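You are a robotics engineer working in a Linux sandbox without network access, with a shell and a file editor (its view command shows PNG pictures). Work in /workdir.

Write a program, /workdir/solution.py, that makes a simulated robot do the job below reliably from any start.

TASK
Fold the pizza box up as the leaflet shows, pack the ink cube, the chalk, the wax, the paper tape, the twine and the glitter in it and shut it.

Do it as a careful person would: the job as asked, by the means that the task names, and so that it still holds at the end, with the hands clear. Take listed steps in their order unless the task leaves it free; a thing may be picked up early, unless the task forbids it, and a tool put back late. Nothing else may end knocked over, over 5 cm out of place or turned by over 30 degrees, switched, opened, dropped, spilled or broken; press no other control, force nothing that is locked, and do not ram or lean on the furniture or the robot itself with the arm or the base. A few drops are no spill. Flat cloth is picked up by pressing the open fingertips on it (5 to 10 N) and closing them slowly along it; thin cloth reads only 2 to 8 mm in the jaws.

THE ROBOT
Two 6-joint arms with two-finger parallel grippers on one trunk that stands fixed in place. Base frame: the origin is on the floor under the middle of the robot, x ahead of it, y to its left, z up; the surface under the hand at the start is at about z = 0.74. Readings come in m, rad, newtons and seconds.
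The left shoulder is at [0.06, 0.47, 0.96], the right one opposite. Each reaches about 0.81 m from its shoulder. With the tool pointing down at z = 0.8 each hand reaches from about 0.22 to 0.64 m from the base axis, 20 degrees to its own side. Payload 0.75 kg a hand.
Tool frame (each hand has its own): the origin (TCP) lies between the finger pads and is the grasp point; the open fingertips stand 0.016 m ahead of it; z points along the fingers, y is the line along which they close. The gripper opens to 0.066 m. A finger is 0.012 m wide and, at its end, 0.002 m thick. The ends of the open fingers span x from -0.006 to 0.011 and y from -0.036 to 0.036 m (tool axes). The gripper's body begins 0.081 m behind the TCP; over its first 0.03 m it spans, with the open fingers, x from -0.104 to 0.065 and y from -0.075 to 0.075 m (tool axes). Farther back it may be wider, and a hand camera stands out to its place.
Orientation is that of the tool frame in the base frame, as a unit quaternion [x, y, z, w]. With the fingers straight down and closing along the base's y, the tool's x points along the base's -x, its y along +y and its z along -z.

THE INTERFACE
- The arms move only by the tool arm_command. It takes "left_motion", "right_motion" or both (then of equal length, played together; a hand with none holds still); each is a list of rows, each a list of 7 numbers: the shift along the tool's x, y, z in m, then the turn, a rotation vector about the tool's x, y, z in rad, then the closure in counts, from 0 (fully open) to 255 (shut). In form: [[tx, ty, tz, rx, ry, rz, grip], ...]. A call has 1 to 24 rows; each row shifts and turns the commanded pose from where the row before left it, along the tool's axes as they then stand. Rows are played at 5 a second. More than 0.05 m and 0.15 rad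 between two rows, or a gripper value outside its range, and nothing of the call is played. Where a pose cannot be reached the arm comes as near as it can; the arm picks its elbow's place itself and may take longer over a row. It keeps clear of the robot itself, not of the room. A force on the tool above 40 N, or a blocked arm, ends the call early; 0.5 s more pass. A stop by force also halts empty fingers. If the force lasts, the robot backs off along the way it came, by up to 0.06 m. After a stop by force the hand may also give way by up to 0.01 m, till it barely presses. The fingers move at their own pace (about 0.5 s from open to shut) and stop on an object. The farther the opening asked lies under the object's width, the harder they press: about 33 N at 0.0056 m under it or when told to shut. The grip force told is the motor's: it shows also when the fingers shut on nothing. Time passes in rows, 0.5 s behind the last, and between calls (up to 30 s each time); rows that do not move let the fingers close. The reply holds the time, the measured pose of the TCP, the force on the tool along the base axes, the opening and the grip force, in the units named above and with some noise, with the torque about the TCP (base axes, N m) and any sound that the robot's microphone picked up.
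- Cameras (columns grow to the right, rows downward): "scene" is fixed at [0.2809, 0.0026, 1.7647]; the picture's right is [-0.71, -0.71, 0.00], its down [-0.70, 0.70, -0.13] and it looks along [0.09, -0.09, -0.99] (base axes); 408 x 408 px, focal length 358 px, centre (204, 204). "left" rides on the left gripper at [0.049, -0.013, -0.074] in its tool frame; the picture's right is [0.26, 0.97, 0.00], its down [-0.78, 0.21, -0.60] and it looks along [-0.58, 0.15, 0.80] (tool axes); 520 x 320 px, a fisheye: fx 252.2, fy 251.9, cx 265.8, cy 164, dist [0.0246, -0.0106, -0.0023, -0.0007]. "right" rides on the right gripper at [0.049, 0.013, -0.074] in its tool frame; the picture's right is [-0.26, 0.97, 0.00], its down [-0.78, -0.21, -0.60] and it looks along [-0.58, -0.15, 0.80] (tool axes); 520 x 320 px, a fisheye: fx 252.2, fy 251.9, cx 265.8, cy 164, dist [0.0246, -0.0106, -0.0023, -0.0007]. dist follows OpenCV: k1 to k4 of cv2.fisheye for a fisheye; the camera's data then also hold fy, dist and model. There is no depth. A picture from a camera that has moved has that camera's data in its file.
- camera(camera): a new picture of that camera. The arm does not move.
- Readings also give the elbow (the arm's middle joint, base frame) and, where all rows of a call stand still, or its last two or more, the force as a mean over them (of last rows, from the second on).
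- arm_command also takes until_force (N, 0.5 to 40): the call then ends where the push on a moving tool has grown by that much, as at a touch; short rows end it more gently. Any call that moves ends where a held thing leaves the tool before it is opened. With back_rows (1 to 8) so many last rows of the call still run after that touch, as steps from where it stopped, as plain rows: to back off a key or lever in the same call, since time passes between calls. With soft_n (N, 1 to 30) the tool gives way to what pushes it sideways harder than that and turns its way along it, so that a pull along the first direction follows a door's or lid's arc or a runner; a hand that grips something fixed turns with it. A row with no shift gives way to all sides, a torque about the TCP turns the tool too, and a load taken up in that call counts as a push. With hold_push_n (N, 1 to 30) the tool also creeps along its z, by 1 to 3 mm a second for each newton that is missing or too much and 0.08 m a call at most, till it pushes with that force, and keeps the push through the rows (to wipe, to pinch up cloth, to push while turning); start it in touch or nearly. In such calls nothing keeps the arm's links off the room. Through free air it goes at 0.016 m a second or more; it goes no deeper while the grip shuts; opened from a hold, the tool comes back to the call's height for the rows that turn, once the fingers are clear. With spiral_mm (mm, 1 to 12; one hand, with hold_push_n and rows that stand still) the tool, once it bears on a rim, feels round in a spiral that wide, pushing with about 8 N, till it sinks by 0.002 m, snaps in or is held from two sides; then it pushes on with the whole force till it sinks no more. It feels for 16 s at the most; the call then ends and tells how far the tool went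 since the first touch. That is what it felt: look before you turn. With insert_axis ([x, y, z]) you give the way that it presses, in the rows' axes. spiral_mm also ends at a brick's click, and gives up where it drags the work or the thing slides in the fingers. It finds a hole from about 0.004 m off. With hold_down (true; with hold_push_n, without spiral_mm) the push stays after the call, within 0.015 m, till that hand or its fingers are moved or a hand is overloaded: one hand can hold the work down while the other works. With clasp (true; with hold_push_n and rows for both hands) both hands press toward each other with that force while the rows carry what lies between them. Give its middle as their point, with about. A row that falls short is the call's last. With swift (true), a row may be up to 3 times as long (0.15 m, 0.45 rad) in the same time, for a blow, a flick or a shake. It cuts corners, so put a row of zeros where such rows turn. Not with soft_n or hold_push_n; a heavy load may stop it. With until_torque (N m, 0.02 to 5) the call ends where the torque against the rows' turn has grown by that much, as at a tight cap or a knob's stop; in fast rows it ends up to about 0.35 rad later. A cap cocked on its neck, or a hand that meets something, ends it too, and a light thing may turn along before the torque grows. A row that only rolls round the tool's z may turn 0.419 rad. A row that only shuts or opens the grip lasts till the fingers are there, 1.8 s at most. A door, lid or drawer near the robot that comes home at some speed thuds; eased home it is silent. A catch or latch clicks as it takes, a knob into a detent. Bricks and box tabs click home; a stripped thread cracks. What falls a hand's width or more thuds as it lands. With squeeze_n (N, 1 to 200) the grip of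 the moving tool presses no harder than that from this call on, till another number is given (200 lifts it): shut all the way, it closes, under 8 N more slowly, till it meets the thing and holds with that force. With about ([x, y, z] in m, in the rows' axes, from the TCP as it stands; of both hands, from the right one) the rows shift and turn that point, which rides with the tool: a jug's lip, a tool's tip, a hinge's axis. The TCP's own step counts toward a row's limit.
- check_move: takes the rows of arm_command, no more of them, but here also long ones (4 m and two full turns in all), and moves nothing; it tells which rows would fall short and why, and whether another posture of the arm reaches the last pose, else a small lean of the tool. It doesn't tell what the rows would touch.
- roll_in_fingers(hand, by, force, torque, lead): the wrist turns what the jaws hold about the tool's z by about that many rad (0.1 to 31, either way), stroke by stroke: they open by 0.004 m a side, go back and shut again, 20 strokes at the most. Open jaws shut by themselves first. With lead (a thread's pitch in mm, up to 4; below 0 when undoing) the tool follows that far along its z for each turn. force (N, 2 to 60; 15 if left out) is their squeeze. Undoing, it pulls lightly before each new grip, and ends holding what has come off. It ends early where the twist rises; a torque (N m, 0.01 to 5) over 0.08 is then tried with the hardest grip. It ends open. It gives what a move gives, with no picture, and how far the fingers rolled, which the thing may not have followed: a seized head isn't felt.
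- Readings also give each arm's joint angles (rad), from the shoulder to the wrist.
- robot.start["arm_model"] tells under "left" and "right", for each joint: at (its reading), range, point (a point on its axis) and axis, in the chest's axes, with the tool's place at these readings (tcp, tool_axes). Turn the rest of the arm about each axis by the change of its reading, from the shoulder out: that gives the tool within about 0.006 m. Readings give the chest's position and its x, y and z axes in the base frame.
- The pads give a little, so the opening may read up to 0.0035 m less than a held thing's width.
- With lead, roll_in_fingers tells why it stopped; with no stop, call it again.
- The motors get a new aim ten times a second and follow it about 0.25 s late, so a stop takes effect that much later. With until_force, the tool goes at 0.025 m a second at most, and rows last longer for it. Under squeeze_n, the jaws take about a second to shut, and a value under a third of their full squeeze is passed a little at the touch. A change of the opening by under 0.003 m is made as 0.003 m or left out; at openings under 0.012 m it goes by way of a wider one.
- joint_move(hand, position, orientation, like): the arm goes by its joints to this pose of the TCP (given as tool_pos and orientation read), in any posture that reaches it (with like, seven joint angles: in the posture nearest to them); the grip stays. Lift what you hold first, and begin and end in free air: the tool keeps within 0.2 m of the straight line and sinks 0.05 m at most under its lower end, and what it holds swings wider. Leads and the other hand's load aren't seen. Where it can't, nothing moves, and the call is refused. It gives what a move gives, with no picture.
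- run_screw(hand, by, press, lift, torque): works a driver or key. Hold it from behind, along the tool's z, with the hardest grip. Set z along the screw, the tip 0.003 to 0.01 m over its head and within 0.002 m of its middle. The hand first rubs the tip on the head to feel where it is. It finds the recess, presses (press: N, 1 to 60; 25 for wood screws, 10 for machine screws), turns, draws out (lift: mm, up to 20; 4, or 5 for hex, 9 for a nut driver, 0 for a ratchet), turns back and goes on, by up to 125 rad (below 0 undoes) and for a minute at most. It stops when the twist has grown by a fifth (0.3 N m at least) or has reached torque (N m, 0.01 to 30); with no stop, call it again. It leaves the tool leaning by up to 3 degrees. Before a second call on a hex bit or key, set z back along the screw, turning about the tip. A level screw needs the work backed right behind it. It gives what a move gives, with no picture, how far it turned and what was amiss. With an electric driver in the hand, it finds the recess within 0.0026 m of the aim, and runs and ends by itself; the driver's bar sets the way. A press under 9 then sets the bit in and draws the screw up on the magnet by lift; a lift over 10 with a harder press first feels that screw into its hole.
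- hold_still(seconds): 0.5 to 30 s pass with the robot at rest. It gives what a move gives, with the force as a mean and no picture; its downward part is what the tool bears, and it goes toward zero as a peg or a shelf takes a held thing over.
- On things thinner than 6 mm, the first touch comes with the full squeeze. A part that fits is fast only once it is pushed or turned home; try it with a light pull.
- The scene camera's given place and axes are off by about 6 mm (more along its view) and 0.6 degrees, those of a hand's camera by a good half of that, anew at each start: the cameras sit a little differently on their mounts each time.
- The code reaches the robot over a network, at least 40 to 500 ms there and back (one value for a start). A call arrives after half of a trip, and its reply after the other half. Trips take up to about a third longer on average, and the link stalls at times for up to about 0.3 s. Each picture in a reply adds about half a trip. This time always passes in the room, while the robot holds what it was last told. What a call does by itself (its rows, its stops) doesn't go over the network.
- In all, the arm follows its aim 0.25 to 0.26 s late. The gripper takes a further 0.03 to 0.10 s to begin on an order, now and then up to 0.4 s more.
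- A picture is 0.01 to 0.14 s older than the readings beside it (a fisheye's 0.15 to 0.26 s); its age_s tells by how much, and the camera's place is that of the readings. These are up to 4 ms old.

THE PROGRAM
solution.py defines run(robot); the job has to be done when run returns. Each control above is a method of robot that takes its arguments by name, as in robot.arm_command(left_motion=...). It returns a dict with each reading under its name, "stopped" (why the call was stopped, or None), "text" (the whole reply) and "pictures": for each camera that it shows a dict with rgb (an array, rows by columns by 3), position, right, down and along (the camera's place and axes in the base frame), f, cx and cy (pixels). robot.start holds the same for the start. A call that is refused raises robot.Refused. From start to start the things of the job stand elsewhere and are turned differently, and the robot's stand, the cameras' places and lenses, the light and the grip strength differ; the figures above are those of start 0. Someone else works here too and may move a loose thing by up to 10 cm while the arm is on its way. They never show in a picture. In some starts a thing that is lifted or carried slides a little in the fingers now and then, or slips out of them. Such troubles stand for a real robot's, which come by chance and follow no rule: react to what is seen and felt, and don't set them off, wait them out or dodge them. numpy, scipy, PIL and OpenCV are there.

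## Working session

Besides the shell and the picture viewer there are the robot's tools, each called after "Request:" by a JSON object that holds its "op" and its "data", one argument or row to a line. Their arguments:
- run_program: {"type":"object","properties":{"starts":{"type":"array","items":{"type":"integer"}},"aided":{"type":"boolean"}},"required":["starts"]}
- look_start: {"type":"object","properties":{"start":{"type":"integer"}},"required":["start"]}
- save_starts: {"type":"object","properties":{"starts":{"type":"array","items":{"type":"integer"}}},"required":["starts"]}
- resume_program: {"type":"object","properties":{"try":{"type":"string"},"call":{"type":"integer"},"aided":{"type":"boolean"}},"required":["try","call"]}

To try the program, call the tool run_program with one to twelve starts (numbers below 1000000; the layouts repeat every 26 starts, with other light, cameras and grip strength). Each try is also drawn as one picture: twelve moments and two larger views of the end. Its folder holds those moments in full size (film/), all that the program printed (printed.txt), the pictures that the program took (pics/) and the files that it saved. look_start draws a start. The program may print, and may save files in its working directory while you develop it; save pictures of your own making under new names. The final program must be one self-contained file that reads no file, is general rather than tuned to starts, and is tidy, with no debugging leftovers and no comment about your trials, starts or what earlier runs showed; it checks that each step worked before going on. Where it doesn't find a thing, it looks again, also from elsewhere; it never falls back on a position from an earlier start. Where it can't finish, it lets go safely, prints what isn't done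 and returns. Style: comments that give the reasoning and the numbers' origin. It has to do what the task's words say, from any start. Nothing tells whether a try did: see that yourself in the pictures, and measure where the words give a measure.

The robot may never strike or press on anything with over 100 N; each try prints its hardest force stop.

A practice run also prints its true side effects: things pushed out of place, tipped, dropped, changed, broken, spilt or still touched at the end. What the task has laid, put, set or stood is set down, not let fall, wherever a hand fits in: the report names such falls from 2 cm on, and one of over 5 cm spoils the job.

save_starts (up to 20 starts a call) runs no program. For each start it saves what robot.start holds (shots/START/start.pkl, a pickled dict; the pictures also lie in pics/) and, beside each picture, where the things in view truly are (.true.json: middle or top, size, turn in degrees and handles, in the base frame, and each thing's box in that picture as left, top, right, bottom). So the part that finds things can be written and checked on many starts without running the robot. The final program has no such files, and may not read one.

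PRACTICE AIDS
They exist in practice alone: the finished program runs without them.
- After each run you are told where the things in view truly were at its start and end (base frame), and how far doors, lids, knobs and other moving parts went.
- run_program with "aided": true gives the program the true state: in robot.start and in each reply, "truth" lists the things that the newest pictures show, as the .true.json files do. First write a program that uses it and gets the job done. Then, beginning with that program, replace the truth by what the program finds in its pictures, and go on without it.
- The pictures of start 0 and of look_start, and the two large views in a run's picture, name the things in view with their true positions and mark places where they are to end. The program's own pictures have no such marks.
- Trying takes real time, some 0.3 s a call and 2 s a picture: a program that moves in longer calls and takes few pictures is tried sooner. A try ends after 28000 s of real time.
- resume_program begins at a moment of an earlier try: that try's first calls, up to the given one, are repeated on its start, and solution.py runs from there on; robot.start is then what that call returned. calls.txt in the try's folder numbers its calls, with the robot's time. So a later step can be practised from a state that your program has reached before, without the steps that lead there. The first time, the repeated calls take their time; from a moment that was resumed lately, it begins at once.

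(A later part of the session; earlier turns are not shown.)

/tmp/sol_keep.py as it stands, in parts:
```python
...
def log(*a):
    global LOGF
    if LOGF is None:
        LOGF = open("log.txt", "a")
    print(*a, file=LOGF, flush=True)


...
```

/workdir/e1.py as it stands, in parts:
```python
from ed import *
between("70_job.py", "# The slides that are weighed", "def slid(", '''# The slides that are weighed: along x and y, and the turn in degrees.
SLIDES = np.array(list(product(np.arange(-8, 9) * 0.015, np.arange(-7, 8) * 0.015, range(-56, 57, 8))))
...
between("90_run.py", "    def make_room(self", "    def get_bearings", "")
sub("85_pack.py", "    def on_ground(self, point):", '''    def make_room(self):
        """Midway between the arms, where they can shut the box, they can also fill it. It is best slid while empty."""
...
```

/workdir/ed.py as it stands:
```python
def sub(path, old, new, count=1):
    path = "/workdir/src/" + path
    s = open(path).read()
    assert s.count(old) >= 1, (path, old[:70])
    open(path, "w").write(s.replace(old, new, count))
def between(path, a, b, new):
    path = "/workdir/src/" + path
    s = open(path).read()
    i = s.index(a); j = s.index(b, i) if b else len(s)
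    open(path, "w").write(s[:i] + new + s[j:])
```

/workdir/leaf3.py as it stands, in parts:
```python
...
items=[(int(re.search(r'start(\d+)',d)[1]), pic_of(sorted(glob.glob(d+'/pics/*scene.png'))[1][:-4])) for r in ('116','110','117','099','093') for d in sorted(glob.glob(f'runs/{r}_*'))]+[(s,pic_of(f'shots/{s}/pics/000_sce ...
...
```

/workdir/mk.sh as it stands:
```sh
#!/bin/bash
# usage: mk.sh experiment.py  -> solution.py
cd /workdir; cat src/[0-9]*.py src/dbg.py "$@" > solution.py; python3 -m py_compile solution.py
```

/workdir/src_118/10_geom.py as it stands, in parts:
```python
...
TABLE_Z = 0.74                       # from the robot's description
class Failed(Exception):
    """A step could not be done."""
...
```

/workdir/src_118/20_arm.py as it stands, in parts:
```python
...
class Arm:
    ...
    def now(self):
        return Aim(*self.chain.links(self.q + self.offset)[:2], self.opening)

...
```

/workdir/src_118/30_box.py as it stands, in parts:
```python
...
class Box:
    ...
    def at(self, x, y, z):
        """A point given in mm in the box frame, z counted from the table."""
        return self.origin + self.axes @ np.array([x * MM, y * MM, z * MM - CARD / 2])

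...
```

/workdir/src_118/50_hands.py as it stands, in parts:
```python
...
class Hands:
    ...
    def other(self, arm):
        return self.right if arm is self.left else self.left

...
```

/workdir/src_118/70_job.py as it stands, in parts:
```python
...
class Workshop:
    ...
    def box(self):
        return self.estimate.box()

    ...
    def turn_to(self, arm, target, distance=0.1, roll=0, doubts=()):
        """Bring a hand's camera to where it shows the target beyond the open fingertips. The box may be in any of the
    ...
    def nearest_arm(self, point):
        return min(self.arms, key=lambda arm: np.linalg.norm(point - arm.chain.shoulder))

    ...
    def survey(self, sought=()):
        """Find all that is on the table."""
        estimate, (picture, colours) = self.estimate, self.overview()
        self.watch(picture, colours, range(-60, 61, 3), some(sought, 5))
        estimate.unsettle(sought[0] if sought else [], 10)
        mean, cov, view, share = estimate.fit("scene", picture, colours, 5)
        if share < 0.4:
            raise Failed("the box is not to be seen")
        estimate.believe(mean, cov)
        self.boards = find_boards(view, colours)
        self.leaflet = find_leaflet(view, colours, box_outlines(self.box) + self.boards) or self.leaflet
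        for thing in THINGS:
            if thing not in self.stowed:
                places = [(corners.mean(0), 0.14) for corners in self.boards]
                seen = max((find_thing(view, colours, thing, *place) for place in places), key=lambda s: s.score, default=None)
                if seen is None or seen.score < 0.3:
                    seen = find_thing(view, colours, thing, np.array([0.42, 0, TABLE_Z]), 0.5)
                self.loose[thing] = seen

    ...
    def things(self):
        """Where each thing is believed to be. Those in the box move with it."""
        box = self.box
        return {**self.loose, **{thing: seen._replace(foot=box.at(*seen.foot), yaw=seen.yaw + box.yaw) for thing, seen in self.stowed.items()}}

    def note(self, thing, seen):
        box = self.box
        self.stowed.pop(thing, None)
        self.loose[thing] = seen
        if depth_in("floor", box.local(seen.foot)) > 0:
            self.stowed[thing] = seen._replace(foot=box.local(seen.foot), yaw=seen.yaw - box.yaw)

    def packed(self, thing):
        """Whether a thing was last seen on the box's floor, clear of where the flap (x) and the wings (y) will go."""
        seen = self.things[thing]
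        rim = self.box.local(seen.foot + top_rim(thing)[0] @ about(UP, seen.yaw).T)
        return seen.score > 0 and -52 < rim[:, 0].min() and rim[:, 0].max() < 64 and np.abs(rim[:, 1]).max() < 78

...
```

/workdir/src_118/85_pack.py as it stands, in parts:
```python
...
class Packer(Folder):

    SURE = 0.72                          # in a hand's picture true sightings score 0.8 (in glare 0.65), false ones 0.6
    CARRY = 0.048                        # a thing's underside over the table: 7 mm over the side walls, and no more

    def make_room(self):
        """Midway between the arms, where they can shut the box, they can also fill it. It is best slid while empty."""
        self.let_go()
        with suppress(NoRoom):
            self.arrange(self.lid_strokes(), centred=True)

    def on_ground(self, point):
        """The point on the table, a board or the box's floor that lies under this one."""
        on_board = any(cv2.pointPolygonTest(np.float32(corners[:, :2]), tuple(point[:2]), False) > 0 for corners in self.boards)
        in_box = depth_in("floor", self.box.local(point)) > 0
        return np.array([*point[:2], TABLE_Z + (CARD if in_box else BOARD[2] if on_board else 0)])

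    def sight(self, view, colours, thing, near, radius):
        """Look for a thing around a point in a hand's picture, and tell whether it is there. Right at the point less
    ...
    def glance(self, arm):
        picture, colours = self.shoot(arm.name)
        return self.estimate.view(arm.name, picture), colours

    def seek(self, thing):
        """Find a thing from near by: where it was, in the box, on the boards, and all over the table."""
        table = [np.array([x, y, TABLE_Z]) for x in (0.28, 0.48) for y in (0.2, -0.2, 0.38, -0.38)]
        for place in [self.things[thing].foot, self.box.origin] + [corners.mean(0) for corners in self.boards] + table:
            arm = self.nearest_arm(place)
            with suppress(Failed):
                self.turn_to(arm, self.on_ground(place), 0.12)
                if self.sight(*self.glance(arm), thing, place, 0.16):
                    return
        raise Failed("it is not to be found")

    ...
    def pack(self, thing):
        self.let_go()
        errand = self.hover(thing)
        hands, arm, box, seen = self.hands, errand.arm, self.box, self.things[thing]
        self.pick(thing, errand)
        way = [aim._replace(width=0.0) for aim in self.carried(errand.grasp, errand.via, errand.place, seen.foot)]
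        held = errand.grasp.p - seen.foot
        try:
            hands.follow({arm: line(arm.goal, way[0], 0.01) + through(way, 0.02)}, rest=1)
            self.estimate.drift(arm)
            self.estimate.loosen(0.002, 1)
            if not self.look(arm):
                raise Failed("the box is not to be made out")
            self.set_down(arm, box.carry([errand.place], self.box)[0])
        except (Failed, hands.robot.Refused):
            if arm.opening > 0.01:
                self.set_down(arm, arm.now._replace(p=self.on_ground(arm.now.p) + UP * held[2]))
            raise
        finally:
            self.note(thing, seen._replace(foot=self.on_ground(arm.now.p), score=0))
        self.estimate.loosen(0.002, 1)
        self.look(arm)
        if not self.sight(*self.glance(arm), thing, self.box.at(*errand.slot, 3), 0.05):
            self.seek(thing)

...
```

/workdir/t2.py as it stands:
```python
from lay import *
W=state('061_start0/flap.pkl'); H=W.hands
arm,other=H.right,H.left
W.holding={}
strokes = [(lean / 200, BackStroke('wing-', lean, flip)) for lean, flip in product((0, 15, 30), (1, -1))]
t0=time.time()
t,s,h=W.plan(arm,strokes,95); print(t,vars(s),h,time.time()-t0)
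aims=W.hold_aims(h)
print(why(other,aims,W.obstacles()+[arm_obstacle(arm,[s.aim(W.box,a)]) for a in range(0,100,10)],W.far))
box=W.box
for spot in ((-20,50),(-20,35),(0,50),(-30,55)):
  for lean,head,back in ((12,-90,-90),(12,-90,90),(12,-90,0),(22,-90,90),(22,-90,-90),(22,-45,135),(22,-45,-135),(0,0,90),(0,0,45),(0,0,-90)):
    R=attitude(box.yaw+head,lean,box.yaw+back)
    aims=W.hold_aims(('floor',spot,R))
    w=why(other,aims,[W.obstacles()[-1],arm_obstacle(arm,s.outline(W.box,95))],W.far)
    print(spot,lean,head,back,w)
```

View /workdir/v/83.png

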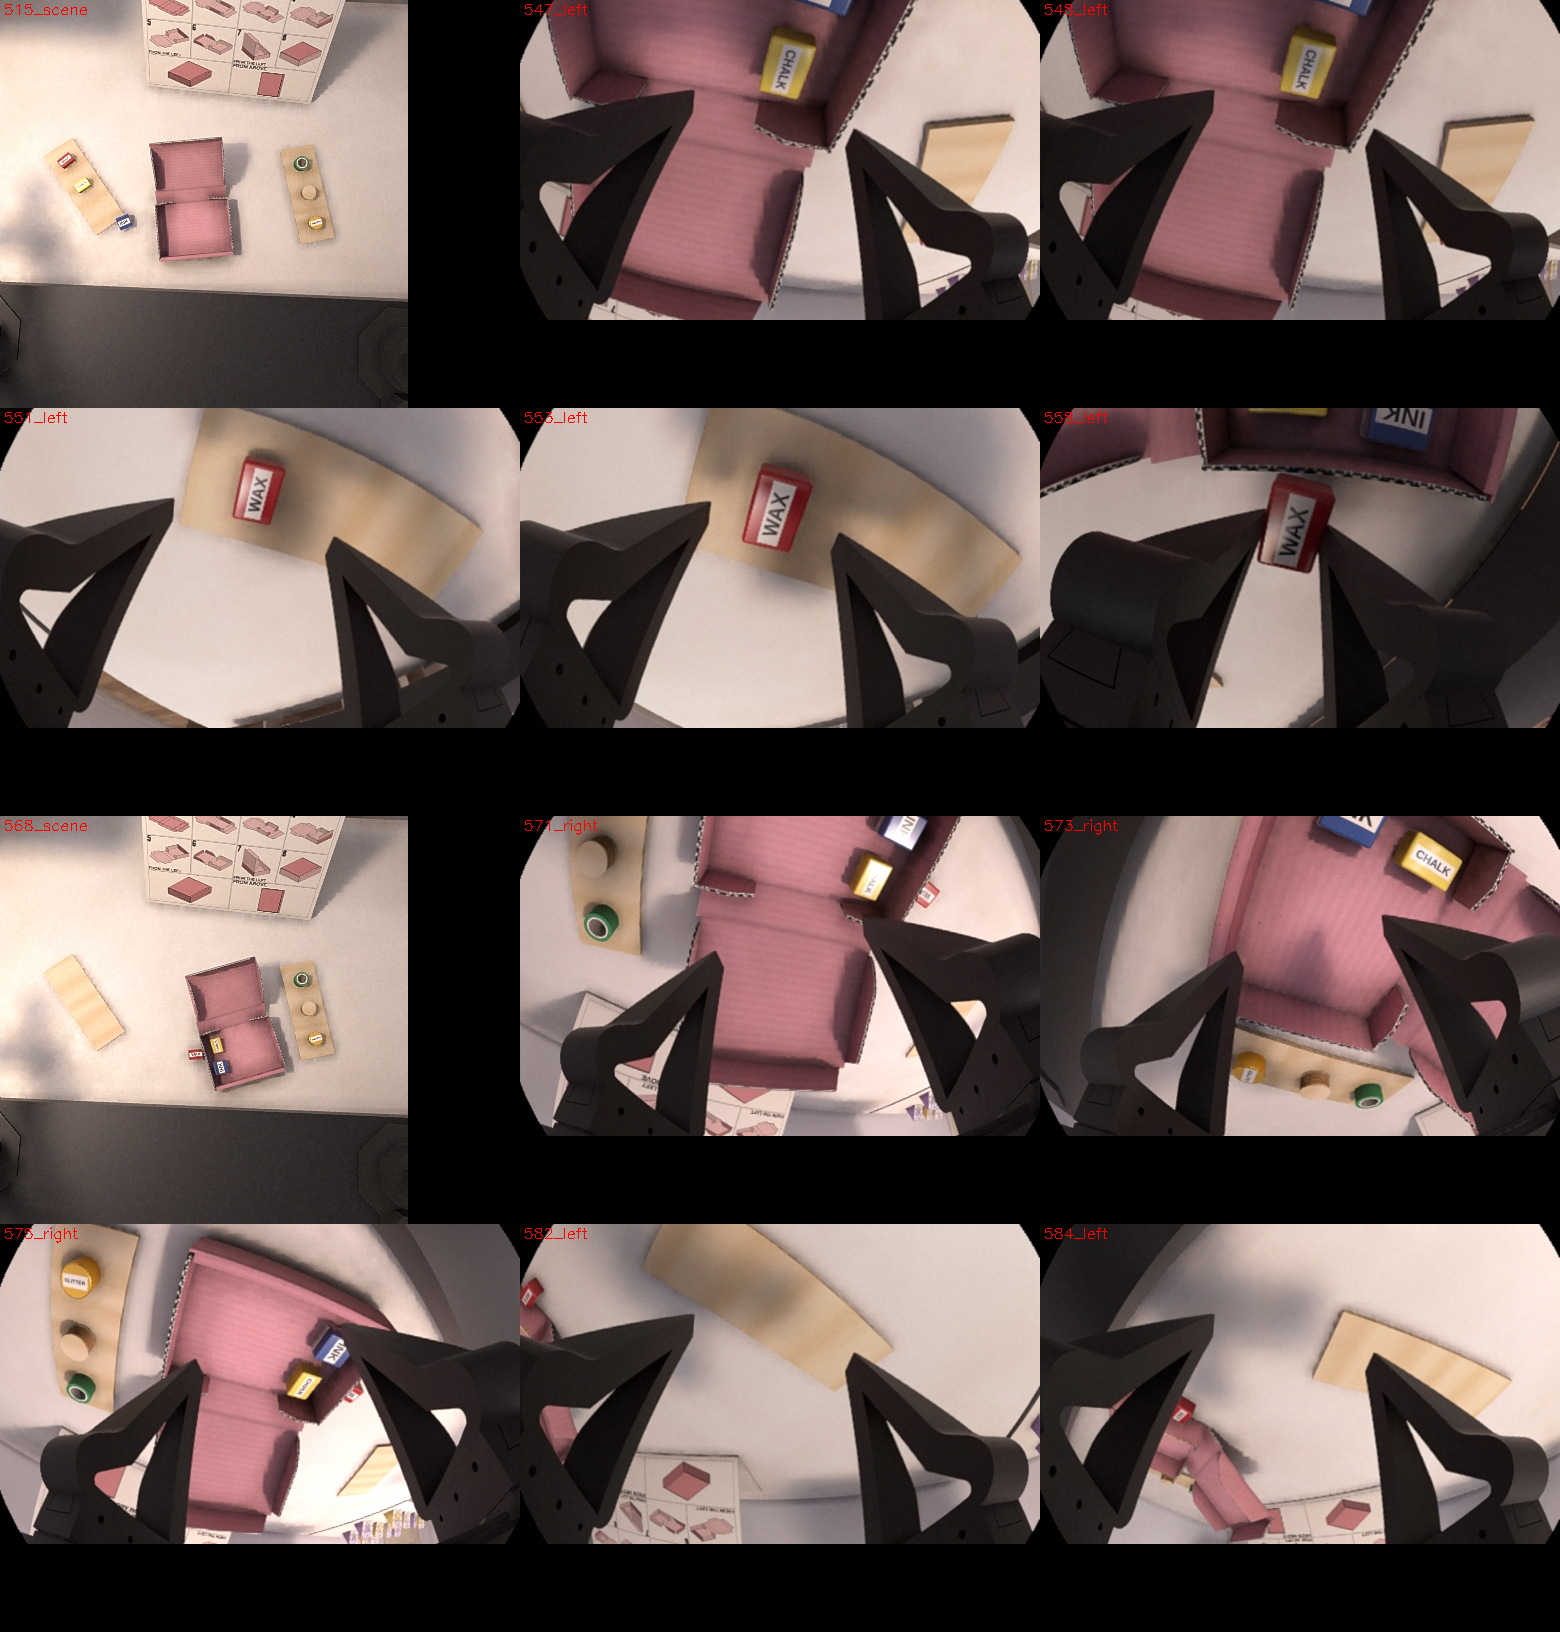

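```bash
cd /workdir; cat > held.py <<'E'
import glob,cv2,numpy as np,re,sys
out=[]
for d in sorted(glob.glob('runs/118_*')+glob.glob('runs/116_*')):
    fs=sorted(glob.glob(d+'/pics/*left.png'))
    best=[]
    for f in fs[-45:]:
        im=cv2.imread(f).astype(float)+8
        r=(np.log(im[...,2]/im[...,1])>0.6)&(im[...,2]>40)
        n=r[50:190,200:320].sum()
        best.append((n,f))
    n,f=max(best)
    im=cv2.imread(f)[30:200,190:330].copy(); im=cv2.resize(im,None,fx=1.4,fy=1.4)
    cv2.putText(im,d[-2:]+' '+f.split('/')[-1][:3],(3,14),0,0.5,(0,255,0),1); out.append(im)
cv2.imwrite('v/held.png',np.vstack([np.hstack(out[i:i+8]) for i in range(0,24,8)]))
E
python3 held.py
```

```text
(no output)
```

View /workdir/v/held.png

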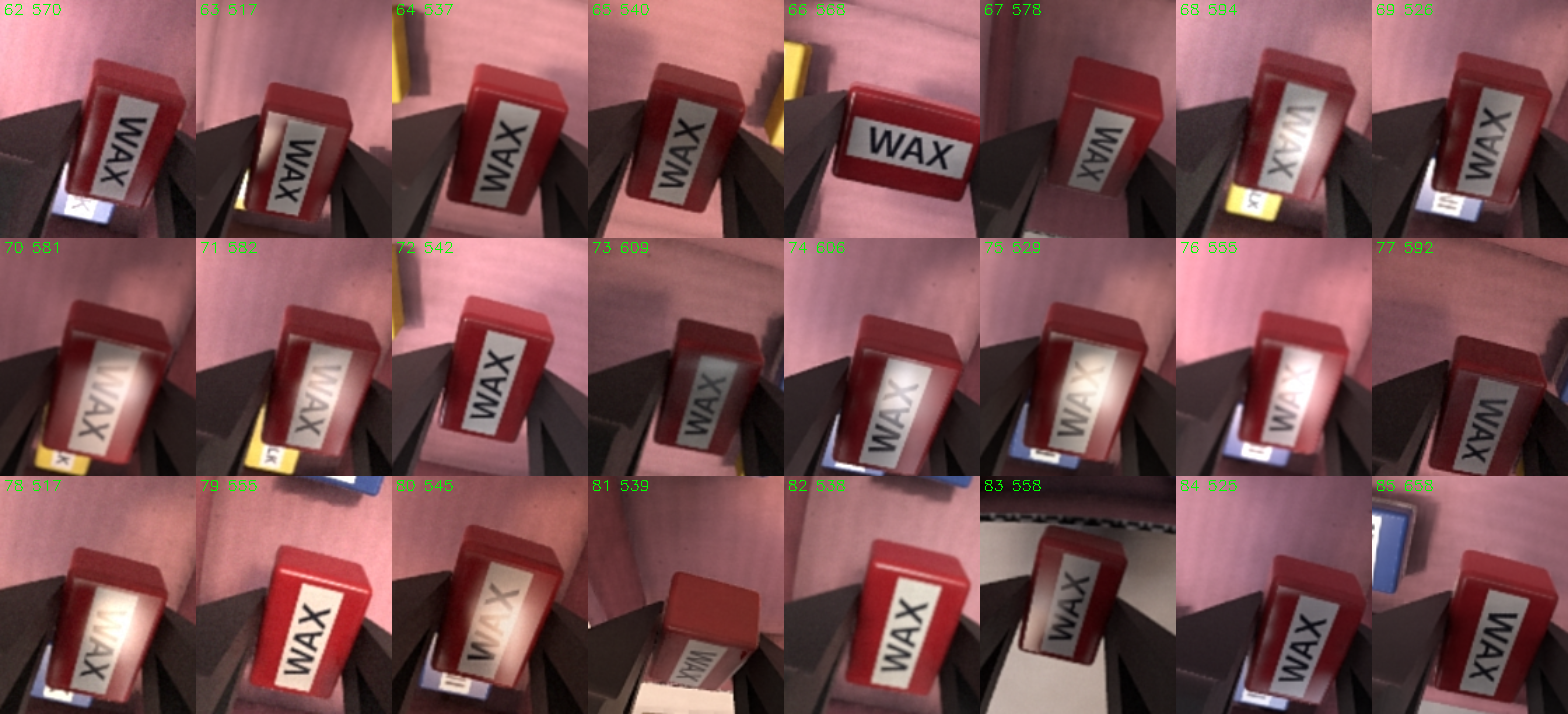

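```bash
cd /workdir; python3 - <<'E'
from ed import *
sub('85_pack.py','''    CARRY = 0.048                        # a thing's underside over the table: 7 mm over the side walls, and no more
''','''    CARRY = 0.06                         # a thing's underside over the table: the walls' 41 mm, the 15 that it can slide, and 4
''')
between('85_pack.py','''        """Find a thing from near by''','''        raise Failed("it is not to be found")''','''        """Find a thing from near by: where it was, in the box and beside it, on the boards, and all over the table.
        What a wall hides from one hand the other may see."""
        places = ([self.things[thing].foot] + [self.box.at(0, y, 0) for y in (0, 140, -140)] + [corners.mean(0) for corners in self.boards]
                  + [np.array([x, y, TABLE_Z]) for x in (0.28, 0.48) for y in (0.2, -0.2, 0.38, -0.38)])
        for place in places:
            nearest = self.nearest_arm(place)
            for arm in [nearest, self.hands.other(nearest)][:1 + (abs(place[1]) < 0.15)]:
                with suppress(Failed):
                    self.turn_to(arm, self.on_ground(place), 0.12)
                    if self.sight(*self.glance(arm), thing, place, 0.16):
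                        return
''')
sub('85_pack.py','''            self.note(thing, seen._replace(foot=self.on_ground(arm.now.p), score=0))
''','''            self.stowed.pop(thing, None)
            self.loose[thing] = seen._replace(foot=self.on_ground(arm.now.p), score=0)
''')
sub('70_job.py','''                places = [(corners.mean(0), 0.14) for corners in self.boards]
''','''                places = [(corners.mean(0), 0.14) for corners in self.boards]
                places += [(seen.foot, 0.06) for other, seen in self.loose.items() if other is thing]
''')
sub('70_job.py','''        """Whether a thing was last seen on the box's floor, clear of where the flap (x) and the wings (y) will go."""''','''        """Whether a hand last saw a thing on the box's floor, clear of where the flap (x) and the wings (y) will go."""''')
sub('70_job.py','''        return seen.score > 0 and -52''','''        return thing in self.stowed and -52''')
E
cat src/dbg.py; cat par.sh
```

```text
# ---- development helpers
import pickle, time, sys, types, traceback
np.set_printoptions(precision=1, suppress=True, linewidth=200)
TN = {"right side": "side-", "left side": "side+", "right back ear": "back ear-", "left back ear": "back ear+",
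      "right front ear": "front ear-", "left front ear": "front ear+", "right lid wing": "wing-", "left lid wing": "wing+",
      "back wall": "back", "front wall": "front", "wall top": "top", "inner wall": "inner", "lid": "lid", "lid flap": "flap"}
short = lambda k: k.replace("front ear", "fe").replace("back ear", "be").replace("side", "s").replace("wing", "w")
LOGF = None


def log(*a):
    global LOGF
    if LOGF is None:
        LOGF = open("log.txt", "a")
    print(*a, file=LOGF, flush=True)


def truth_of(reply):
    out = {}
    for t in reply.get("truth") or []:
        n = t["name"]
        if n == "pizza box":
            out["box"] = (*t["centre"], wrap(t["yaw"] + 90), t["tilt"])
        elif n.startswith("pizza box ") and "now" in t:
            out[TN.get(n[10:], n[10:])] = t["now"]
        elif n in [x.name for x in THINGS]:
            out[n] = (*t["centre"], t["yaw"], t.get("tilt", 0))
    return out


def draw(view, box, tg=None, sc=2):
    im = cv2.resize(view.picture["rgb"][..., ::-1], None, fx=sc, fy=sc, interpolation=cv2.INTER_CUBIC)
    for n in NAMES:
        uv = view.project(box.on(n, RINGS[n]))
        cv2.polylines(im, [np.round(np.clip((uv + 0.5) * sc - 0.5, -4000, 4000) * 8).astype("i4")], True, (255, 128, 0), 1, cv2.LINE_AA, 3)
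    if tg is not None:
        for u in tg:
            cv2.circle(im, tuple(np.round((u + 0.5) * sc - 0.5).astype(int)), 1, (0, 200, 0), -1)
    return im


class Counting:
    def __init__(self, robot):
        self._r, self.n, self.start, self.Refused, self.truth = robot, 0, robot.start, robot.Refused, {}
        self.known, self.job, self.t = {}, None, 0

    def __getattr__(self, name):
        def call(**kw):
            try:
                r = getattr(self._r, name)(**kw)
            except self.Refused as e:
                log("   !! refused after call", self.n, name, str(e)[:200]); raise
            self.n += 1
            self.t = r.get("t", self.t)
            self.truth = truth_of(r); self.known.update(self.truth)
            if name == "camera" and self.job is not None:
                E = self.job.estimate
                pickle.dump((kw["camera"], r["pictures"][kw["camera"]], dict(self.known), dict(self.truth), E.mean.copy(), E.cov.astype("f8")), open(f"cam{self.n:04d}.pkl", "wb"))
            if r.get("stopped"):
                log("   !! call", self.n, name, "stopped:", r["stopped"][:150])
            if r.get("heard"):
                log("   !! call", self.n, "heard", r["heard"])
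            for l in r["text"].split("\n"):
                if name != "camera" and l and not l.startswith(("left_", "right_", "t:", "chest", "left joints", "right joints", "stops so far", "stopped", "heard", "truth")):
                    log("   !! call", self.n, "text:", l[:250])
            if VERBOSE and name == "arm_command" and self.job is not None:
                PENDING.append(self.n)
            return r
        return call


VERBOSE, PENDING = True, []


def register():
    m = types.ModuleType("devsol")
    for k, v in list(globals().items()):
        if isinstance(v, type) and v.__module__ in ("<run_path>", "__main__", "solution", "devsol", "lay", "builtins", __name__):
            v.__module__ = "devsol"
            setattr(m, k, v)
    sys.modules["devsol"] = m


def save_state(name, job):
    register()
    keep, job.hands.robot = job.hands.robot, None
    pickle.dump((keep.n, job), open(name + ".pkl", "wb"))
    job.hands.robot = keep


def load_state(path, robot):
    register()
    robot.n, job = pickle.load(open(path, "rb"))
    job.hands.robot, robot.job = robot, job
    job.__dict__.setdefault("pressure", HOLD); job.__dict__.setdefault("tried", Counter()); job.__dict__.setdefault("casts", {"left": [], "right": [], "scene": []})
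    for a in job.arms:
        if a.chain.low[4] < 0: a.chain.low, a.chain.high = a.chain.low + 0.12, a.chain.high - 0.12; a.chain.low[4] = 0.2
    if "things" in job.__dict__:
        old, job.loose, job.stowed = job.__dict__.pop("things"), {}, {}
        for k, v in old.items(): job.note(k, v)
    return job


def tstr(W, both=False):
    t = W.hands.robot.truth
    f = (lambda k: f"{short(k)}={round(t[k])}/{round(W.box.angles[k])}") if both else (lambda k: f"{short(k)}={round(t[k])}")
    return " ".join(f(k) for k in CREASES if k in t and (abs(t[k]) > 1.5 or both and abs(W.box.angles[k]) > 2))


def err(W):
    t = W.hands.robot.truth.get("box")
    return np.r_[(W.box.origin - t[:3])[:2] * 1000, W.box.yaw - t[3]] if t else "?"


def _wrap(cls, name, after=None, before=None):
    old = getattr(cls, name)
    def new(self, *a, **k):
        if before: before(self, *a, **k)
        t0 = time.process_time()
        out = old(self, *a, **k)
        if after: after(self, out, time.process_time() - t0, *a, **k)
        return out
    setattr(cls, name, new)


def _n(W): return f"[{W.hands.robot.n}]"
def _pose(b): return np.r_[b.origin[:2] * 1000, b.yaw].round()


def instrument():
    def fit(E, out, dt, camera, *a, **k): E.last = f"{out[3]:.2f}"
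    _wrap(Estimate, "fit", fit)
    _wrap(Workshop, "look", lambda W, out, dt, arm, sought=None, **k: log(_n(W), "look", arm.name[0], list(sought[0]) if sought else "", out, W.estimate.last, "err", err(W), tstr(W, True), f"{dt:.1f}s"))
    _wrap(Workshop, "watch", lambda W, out, dt, *a: out and log(_n(W), "watch: MOVED", _pose(W.box), err(W)))
    def survey(W, out, dt, *a):
        t = W.hands.robot.truth
        log(_n(W), "survey", _pose(W.box), W.estimate.last, err(W), "boards", len(W.boards), "leaflet", W.leaflet and np.round(np.array(W.leaflet)[:, :2] * 1000).tolist(),
            " ".join(f"{k.name[:5]}:{s.score:.2f}" + (f"/{np.linalg.norm(s.foot[:2] - t[k.name][:2]) * 1000:.0f}" if k.name in t else "") for k, s in W.things.items()), f"{dt:.1f}s")
    _wrap(Workshop, "survey", survey)
    _wrap(Planner, "slide", None, lambda W, s: log(_n(W), "slide", _pose(W.box), "by", s.move * [1000, 1000, 1], "bow", s.bow))
    def arranged(W, plan, dt, strokes, **k):
        s = plan.stroke
        log(_n(W), f"plan {s.name} {s.arm.name} {plan.total:.2f} st={s.station} sw={s.sideways} flip={s.flip} up={getattr(s, 'upright', '')} end={s.end:.0f}", _pose(plan.box),
            [plan.box.local(h[-1].p).round() for h in plan.helps], f"{dt:.1f}s")
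    _wrap(Planner, "arrange", arranged)
    _wrap(Folder, "lift_edge", lambda W, out, dt, s: log(_n(W), "lifted", round(out[0]), "LOST" * int(out[1]), tstr(W)))
    def sight(W, out, dt, view, colours, thing, near, radius):
        t, s = W.hands.robot.truth.get(thing.name), W.things[thing]
        log(_n(W), "sight", thing.name, out, f"{s.score:.2f}", (s.foot * 1000).round(), round(s.yaw), "local", W.box.local(s.foot).round(), "err", t and ((s.foot[:2] - t[:2]) * 1000).round(), t and round(t[3]), t and t[4])
    _wrap(Packer, "sight", sight)
    global find_thing
    old_find = find_thing
    def find_thing(view, colours, thing, near, *a):
        out = old_find(view, colours, thing, near, *a)
        if sys._getframe(1).f_code.co_name == "pick": log("LAST", thing.name, f"{out.score:.2f}", ((out.foot - near) * 1000).round())
        return out
    _wrap(Packer, "plan_errand", lambda W, out, dt, thing: log(_n(W), "errand none") if not (e := out[1]) else log(_n(W), "errand %.2f" % out[0], e.arm.name, e.slot, "via", len(e.via), "lean", round(np.degrees(np.arccos(-e.grasp.R[2, 2]))), "jaws", round(bearing(e.grasp.R[:, 1])), "->", round(bearing(e.place.R[:, 1]) - W.box.yaw), f"{dt:.1f}s"))

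    def followed(H, out, dt, paths, *a, **k):
        W = H.robot.job
        if W is None or min(arm.goal.p[2] for arm in paths) > TABLE_Z + 0.11 and not sys._getframe(2).f_code.co_name.endswith("lid"): return
        f = sys._getframe(2)
        while f.f_code.co_name in ("move", "push", "rub", "new", "press"): f = f.f_back
        log("     ", _n(W), f.f_code.co_name, *[f"{arm.name[0]} {W.box.local(arm.now.p).round()} lag {((arm.now.p - arm.goal.p) @ W.box.axes * 1000).round()} F {arm.force.round()} o {arm.opening * 1000:.0f}" for arm in paths], "|", tstr(W), err(W))
    _wrap(Hands, "follow", followed)
    def begin(W, step):
        log(f"== {_n(W)} t={W.hands.robot.t:.0f} cpu={time.process_time():.0f} {step.what}")
        save_state(f"at{W.hands.robot.n:04d}", W)
    _wrap(Job, "carry_out", None, begin)
    _wrap(Workshop, "withdraw", None, lambda W: log(_n(W), "WITHDRAW", "".join(traceback.format_exception(sys.last_exc)[-3:]) if getattr(sys, "last_exc", None) else ""))
    global print
    import builtins
    def print(*a, **k):
        if "file" not in k: log("PRINT", *a)
        builtins.print(*a, **k)


def start_job(robot):
    instrument()
    robot = Counting(robot)
    job = robot.job = Job(robot)
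    return job


def resume_job(robot, path):
    instrument()
    return load_state(path, Counting(robot))


def go_on(job, first, last=None):
    """Carry out the steps from the one whose words hold `first`, up to and with the one that holds `last`."""
    steps = job.steps(job.arms)
    names = [s.what for s in steps]
    i = [k for k, n in enumerate(names) if first in n][0]
    j = [k for k, n in enumerate(names) if last in n][-1] if last else len(names)
    for s in steps[i:j + 1]:
        if not job.carry_out(s):
            print("gave up:", s.what); return False
    return True


_run = run


def run(robot):
    instrument()
    robot = Counting(robot)
    init = Job.__init__
    def new(self, r):
        init(self, r); robot.job = self
    Job.__init__ = new
    _run(robot)
    log("END", robot.n, robot.t, time.process_time())
#!/bin/bash
# usage: par.sh run at cam first last code tries
python3 - "$@" <<'P'
import sys,json
a=sys.argv[1:]+['']*7
json.dump(dict(run=a[0],at=int(a[1]),cam=int(a[2]),first=a[3],last=a[4] or None,code=a[5],tries=int(a[6] or 2)),open('/workdir/ex/par.json','w'))
P
./mk.sh ex/t2.py
```

```bash
cd /workdir; ./mk.sh; cat ex/t2.py
```

```text
def run(robot):
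    import json
    P = json.load(open("/workdir/ex/par.json"))
    d = "/workdir/runs/" + P["run"]
    job = resume_job(robot, f"{d}/at{P['at']:04d}.pkl")
    H, E = job.hands, job.estimate
    job.__dict__.setdefault("rolled", False)
    if P.get("cam"):
        cam, pic, known, truth, mean, cov = pickle.load(open(f"{d}/cam{P['cam']:04d}.pkl", "rb"))
        E.believe(mean, cov)
        H.take(robot.start)
        job.holder = None
        for arm in job.arms:
            arm.restart(arm.q); arm.width = OPEN if arm.opening > 0.03 else 0.0
    exec(P.get("code", ""))
    job.TRIES = P.get("tries", 2)
    go_on(job, P["first"], P.get("last"))
```

Request:
{"op": "run_program", "data": {
  "starts": [83,76,66,85],
  "aided": true
}}

```text
start 83: the program ran to its end; ended at 1414 s after 588 calls; force stops 0; side effects: none; picture: runs/119_start83/film.png
truly, at the start (base frame, m): pizza box middle [0.363, -0.042, 0.741], turned -59.0 degrees; ink cube middle [0.357, 0.234, 0.757], turned -58.0 degrees; pizza box inside top [0.364, -0.041, 0.743], turned -59.0 degrees; chalk middle [0.417, 0.28, 0.757], turned -53.0 degrees; wax middle [0.476, 0.325, 0.757], turned -48.0 degrees; paper tape middle [0.494, -0.257, 0.757], turned 99.0 degrees; twine middle [0.421, -0.275, 0.757], turned 104.0 degrees; glitter middle [0.349, -0.293, 0.757], turned 109.0 degrees; pizza box wall top middle [0.268, -0.1, 0.741], turned to -0.0 degrees (shut 90.0, open 0.0); pizza box front wall middle [0.287, -0.088, 0.741], turned to -0.0 degrees (shut 90.0, open 0.0); pizza box inner wall middle [0.249, -0.112, 0.741], turned to 0.0 degrees (shut 90.0, open 0.0); pizza box left side middle [0.308, 0.049, 0.741], turned to 0.0 degrees (shut 90.0, open 0.0);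 pizza box left front ear middle [0.231, 0.001, 0.741], turned to 0.0 degrees (shut 90.0, open 0.0); pizza box right front ear middle [0.341, -0.179, 0.741], turned to 0.0 degrees (shut 90.0, open 0.0); pizza box left back ear middle [0.383, 0.094, 0.741], turned to 0.0 degrees (shut 90.0, open 0.0); pizza box right side middle [0.418, -0.133, 0.741], turned to 0.0 degrees (shut 90.0, open 0.0)
truly, at the end (base frame, m): pizza box middle [0.316, 0.004, 0.741], turned -96.0 degrees; ink cube middle [0.299, 0.056, 0.752], turned -97.0 degrees; pizza box inside top [0.317, 0.004, 0.743], turned -96.0 degrees; wax middle [0.291, 0.003, 0.752], turned -96.0 degrees; paper tape middle [0.287, -0.043, 0.752], turned 95.0 degrees; twine middle [0.344, -0.05, 0.752], turned 98.0 degrees; first narrow board middle [0.417, 0.28, 0.744], turned -53.0 degrees; second narrow board middle [0.421, -0.275, 0.744], turned 104.0 degrees
truly, parts that move: pizza box wall top turns from 90 (shut) to 0 (open) degrees: -0 at the start, -0 to 98.1 on the way, 92 at the end; pizza box front wall turns from 90 (shut) to 0 (open) degrees: -0 at the start, -0.1 to 91 on the way, 89.2 at the end; pizza box inner wall turns from 90 (shut) to 0 (open) degrees: 0 at the start, -1.4 to 113.3 on the way, 87 at the end; pizza box left side turns from 90 (shut) to 0 (open) degrees: 0 at the start, 0 to 146.8 on the way, 89.7 at the end; pizza box left front ear turns from 90 (shut) to 0 (open) degrees: 0 at the start, -29 to 151.4 on the way, 89.5 at the end; pizza box right front ear turns from 90 (shut) to 0 (open) degrees: 0 at the start, -27.9 to 150.9 on the way, 89.5 at the end; pizza box left back ear turns from 90 (shut) to 0 (open) degrees: 0 at the start, -28.9 to 151.5 on the way, 89.3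 at the end; pizza box right side turns from 90 (shut) to 0 (open) degrees: 0 at the start, 0 to 146.4 on the way, 89.5 at the end
The box is folded, packed and shut.

start 76: the program ran to its end; ended at 1807 s after 720 calls; force stops 0; side effects: none; picture: runs/119_start76/film.png
truly, at the start (base frame, m): pizza box middle [0.344, -0.001, 0.741], turned -80.0 degrees; ink cube middle [0.311, 0.259, 0.757], turned -112.0 degrees; pizza box inside top [0.345, -0.001, 0.743], turned -80.0 degrees; chalk middle [0.383, 0.237, 0.757], turned -107.0 degrees; wax middle [0.455, 0.216, 0.757], turned -102.0 degrees; paper tape middle [0.379, -0.249, 0.757], turned -112.0 degrees; twine middle [0.451, -0.271, 0.757], turned -107.0 degrees; glitter middle [0.522, -0.292, 0.757], turned -102.0 degrees; pizza box left side middle [0.325, 0.104, 0.741], turned to 0.0 degrees (shut 90.0, open 0.0); second narrow board middle [0.451, -0.271, 0.744], turned -107.0 degrees; pizza box right side middle [0.362, -0.105, 0.741], turned to 0.0 degrees (shut 90.0, open 0.0); pizza box left back ear middle [0.411, 0.119, 0.741], turned to 0.0 degrees (shut 90.0, open 0.0); pizza box right front ear middle [0.274, -0.121, 0.741], turned to 0.0 degrees (shut 90.0, open 0.0); pizza box left front ear middle [0.236, 0.087, 0.741], turned to 0.0 degrees (shut 90.0, open 0.0); pizza box right back ear middle [0.449, -0.09, 0.741], turned to 0.0 degrees (shut 90.0, open 0.0); first narrow board middle [0.383, 0.237, 0.744], turned -107.0 degrees
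truly, at the end (base frame, m): pizza box middle [0.325, -0.002, 0.741], turned -84.0 degrees; pizza box inside top [0.327, -0.002, 0.743], turned -84.0 degrees; first narrow board middle [0.383, 0.237, 0.744], turned -107.0 degrees; second narrow board middle [0.451, -0.271, 0.744], turned -107.0 degrees; yellow gift box middle [0.57, 0.768, 0.774], turned -81.0 degrees
truly, parts that move: pizza box left side turns from 90 (shut) to 0 (open) degrees: 0 at the start, 0 to 149.9 on the way, 89.4 at the end; pizza box right side turns from 90 (shut) to 0 (open) degrees: 0 at the start, 0 to 145.9 on the way, 89.7 at the end; pizza box left back ear turns from 90 (shut) to 0 (open) degrees: 0 at the start, -41.5 to 151.4 on the way, 85.5 at the end; pizza box right front ear turns from 90 (shut) to 0 (open) degrees: 0 at the start, -27.4 to 151.4 on the way, 89.5 at the end; pizza box left front ear turns from 90 (shut) to 0 (open) degrees: 0 at the start, -41.6 to 151 on the way, 89.5 at the end; pizza box right back ear turns from 90 (shut) to 0 (open) degrees: 0 at the start, -27.4 to 151.6 on the way, 89.3 at the end; pizza box front wall turns from 90 (shut) to 0 (open) degrees: -0 at the start, -0 to 91.3 on the way, 89.2 at the end; pizza box right lid wing turns from 90 (shut) to 0 (open) degrees: 0 at the start, 0 to 167.4 on the way, 94.9 at the end
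pack the wax: it is never where it was just seen
pack the wax: it is never where it was just seen
pack the wax: it is never where it was just seen
pack the wax: it is never where it was just seen
The box is folded, packed and shut.

start 66: the program ran to its end; ended at 1554 s after 613 calls; force stops 0; side effects: none; picture: runs/119_start66/film.png
truly, at the start (base frame, m): pizza box middle [0.348, 0.047, 0.741], turned -82.0 degrees; ink cube middle [0.475, 0.248, 0.757], turned -98.0 degrees; pizza box inside top [0.35, 0.047, 0.743], turned -82.0 degrees; chalk middle [0.55, 0.244, 0.757], turned -93.0 degrees; wax middle [0.625, 0.239, 0.757], turned -88.0 degrees; paper tape middle [0.563, -0.152, 0.757], turned 166.0 degrees; twine middle [0.552, -0.226, 0.757], turned 171.0 degrees; glitter middle [0.54, -0.3, 0.757], turned 176.0 degrees; pizza box right side middle [0.363, -0.058, 0.741], turned to 0.0 degrees (shut 90.0, open 0.0); pizza box right back ear middle [0.45, -0.045, 0.741], turned to 0.0 degrees (shut 90.0, open 0.0); pizza box right front ear middle [0.274, -0.07, 0.741], turned to 0.0 degrees (shut 90.0, open 0.0); pizza box left side middle [0.333, 0.152, 0.741], turned to 0.0 degrees (shut 90.0, open 0.0); pizza box left back ear middle [0.421, 0.164, 0.741], turned to 0.0 degrees (shut 90.0, open 0.0); pizza box right lid wing middle [0.535, -0.024, 0.741], turned to 0.0 degrees (shut 90.0, open 0.0); pizza box back wall middle [0.436, 0.06, 0.741], turned to -0.0 degrees (shut 90.0, open 0.0); second narrow board middle [0.552, -0.226, 0.744], turned 171.0 degrees
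truly, at the end (base frame, m): pizza box middle [0.335, 0.001, 0.741], turned -85.0 degrees; pizza box inside top [0.337, 0.001, 0.743], turned -85.0 degrees; first narrow board middle [0.55, 0.244, 0.744], turned -93.0 degrees; second narrow board middle [0.552, -0.226, 0.744], turned 171.0 degrees
truly, parts that move: pizza box right side turns from 90 (shut) to 0 (open) degrees: 0 at the start, 0 to 144.7 on the way, 89.4 at the end; pizza box right back ear turns from 90 (shut) to 0 (open) degrees: 0 at the start, -24.2 to 151.4 on the way, 89.3 at the end; pizza box right front ear turns from 90 (shut) to 0 (open) degrees: 0 at the start, -24.2 to 151.9 on the way, 89.5 at the end; pizza box left side turns from 90 (shut) to 0 (open) degrees: 0 at the start, 0 to 146.4 on the way, 89.7 at the end; pizza box left back ear turns from 90 (shut) to 0 (open) degrees: 0 at the start, -27.9 to 151.3 on the way, 89.3 at the end; pizza box right lid wing turns from 90 (shut) to 0 (open) degrees: 0 at the start, 0 to 163.6 on the way, 90.8 at the end; pizza box back wall turns from 90 (shut) to 0 (open) degrees: -0 at the start, -0.3 to 90.5 on the way, 86.9 at the end; pizza box front wall turns from 90 (shut) to 0 (open) degrees: -0 at the start, -0 to 90.8 on the way, 89.2 at the end
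pack the chalk: it is no longer there
The box is folded, packed and shut.

start 85: the program ran to its end; ended at 1467 s after 628 calls; force stops 0; side effects: none; picture: runs/119_start85/film.png
truly, at the start (base frame, m): pizza box middle [0.312, -0.066, 0.741], turned -53.0 degrees; ink cube middle [0.336, 0.292, 0.757], turned 167.0 degrees; pizza box inside top [0.313, -0.065, 0.743], turned -53.0 degrees; chalk middle [0.326, 0.217, 0.757], turned 172.0 degrees; wax middle [0.316, 0.143, 0.757], turned 177.0 degrees; paper tape middle [0.32, -0.4, 0.757], turned -37.0 degrees; twine middle [0.36, -0.337, 0.757], turned -32.0 degrees; glitter middle [0.401, -0.274, 0.757], turned -27.0 degrees; pizza box left back ear middle [0.319, 0.072, 0.741], turned to 0.0 degrees (shut 90.0, open 0.0); pizza box right front ear middle [0.304, -0.204, 0.741], turned to 0.0 degrees (shut 90.0, open 0.0); pizza box left lid wing middle [0.394, 0.116, 0.741], turned to 0.0 degrees (shut 90.0, open 0.0); pizza box right side middle [0.376, -0.15, 0.741], turned to 0.0 degrees (shut 90.0, open 0.0); pizza box back wall middle [0.383, -0.012, 0.741], turned to -0.0 degrees (shut 90.0, open 0.0); pizza box lid middle [0.45, 0.038, 0.741], turned to 0.0 degrees (shut 90.0, open 0.0); second narrow board middle [0.36, -0.337, 0.744], turned -32.0 degrees; pizza box left side middle [0.248, 0.019, 0.741], turned to 0.0 degrees (shut 90.0, open 0.0)
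truly, at the end (base frame, m): pizza box middle [0.326, -0.017, 0.741], turned -91.0 degrees; ink cube middle [0.304, 0.034, 0.752], turned 178.0 degrees; pizza box inside top [0.328, -0.017, 0.743], turned -91.0 degrees; wax middle [0.307, -0.017, 0.752], turned 178.0 degrees; paper tape middle [0.302, -0.064, 0.752], turned -38.0 degrees; twine middle [0.362, -0.068, 0.752], turned -33.0 degrees; glitter middle [0.361, -0.016, 0.752], turned -27.0 degrees; second narrow board middle [0.36, -0.337, 0.744], turned -32.0 degrees; first narrow board middle [0.326, 0.218, 0.744], turned 172.0 degrees; yellow gift box middle [0.57, 0.718, 0.774], turned -81.0 degrees; pizza box right side middle [0.325, -0.103, 0.761], turned to 89.7 degrees (shut 90.0, open 0.0)
truly, parts that move: pizza box left back ear turns from 90 (shut) to 0 (open) degrees: 0 at the start, -10.3 to 151.5 on the way, 89.3 at the end; pizza box right front ear turns from 90 (shut) to 0 (open) degrees: 0 at the start, -19.3 to 151.5 on the way, 89.5 at the end; pizza box left lid wing turns from 90 (shut) to 0 (open) degrees: 0 at the start, 0 to 166.8 on the way, 91.1 at the end; pizza box right side turns from 90 (shut) to 0 (open) degrees: 0 at the start, 0 to 142.9 on the way, 89.7 at the end; pizza box back wall turns from 90 (shut) to 0 (open) degrees: -0 at the start, -0.4 to 90.6 on the way, 86.9 at the end; pizza box lid turns from 90 (shut) to 0 (open) degrees: 0 at the start, -0.1 to 96.1 on the way, 96 at the end; pizza box left side turns from 90 (shut) to 0 (open) degrees: 0 at the start, 0 to 145.4 on the way, 89.7 at the end; pizza box right back ear turns from 90 (shut) to 0 (open) degrees: 0 at the start, -19.2 to 151.2 on the way, 89.3 at the end
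fold the left wing up: not as it should be yet
pack the wax: it is no longer there
The box is folded, packed and shut.
```

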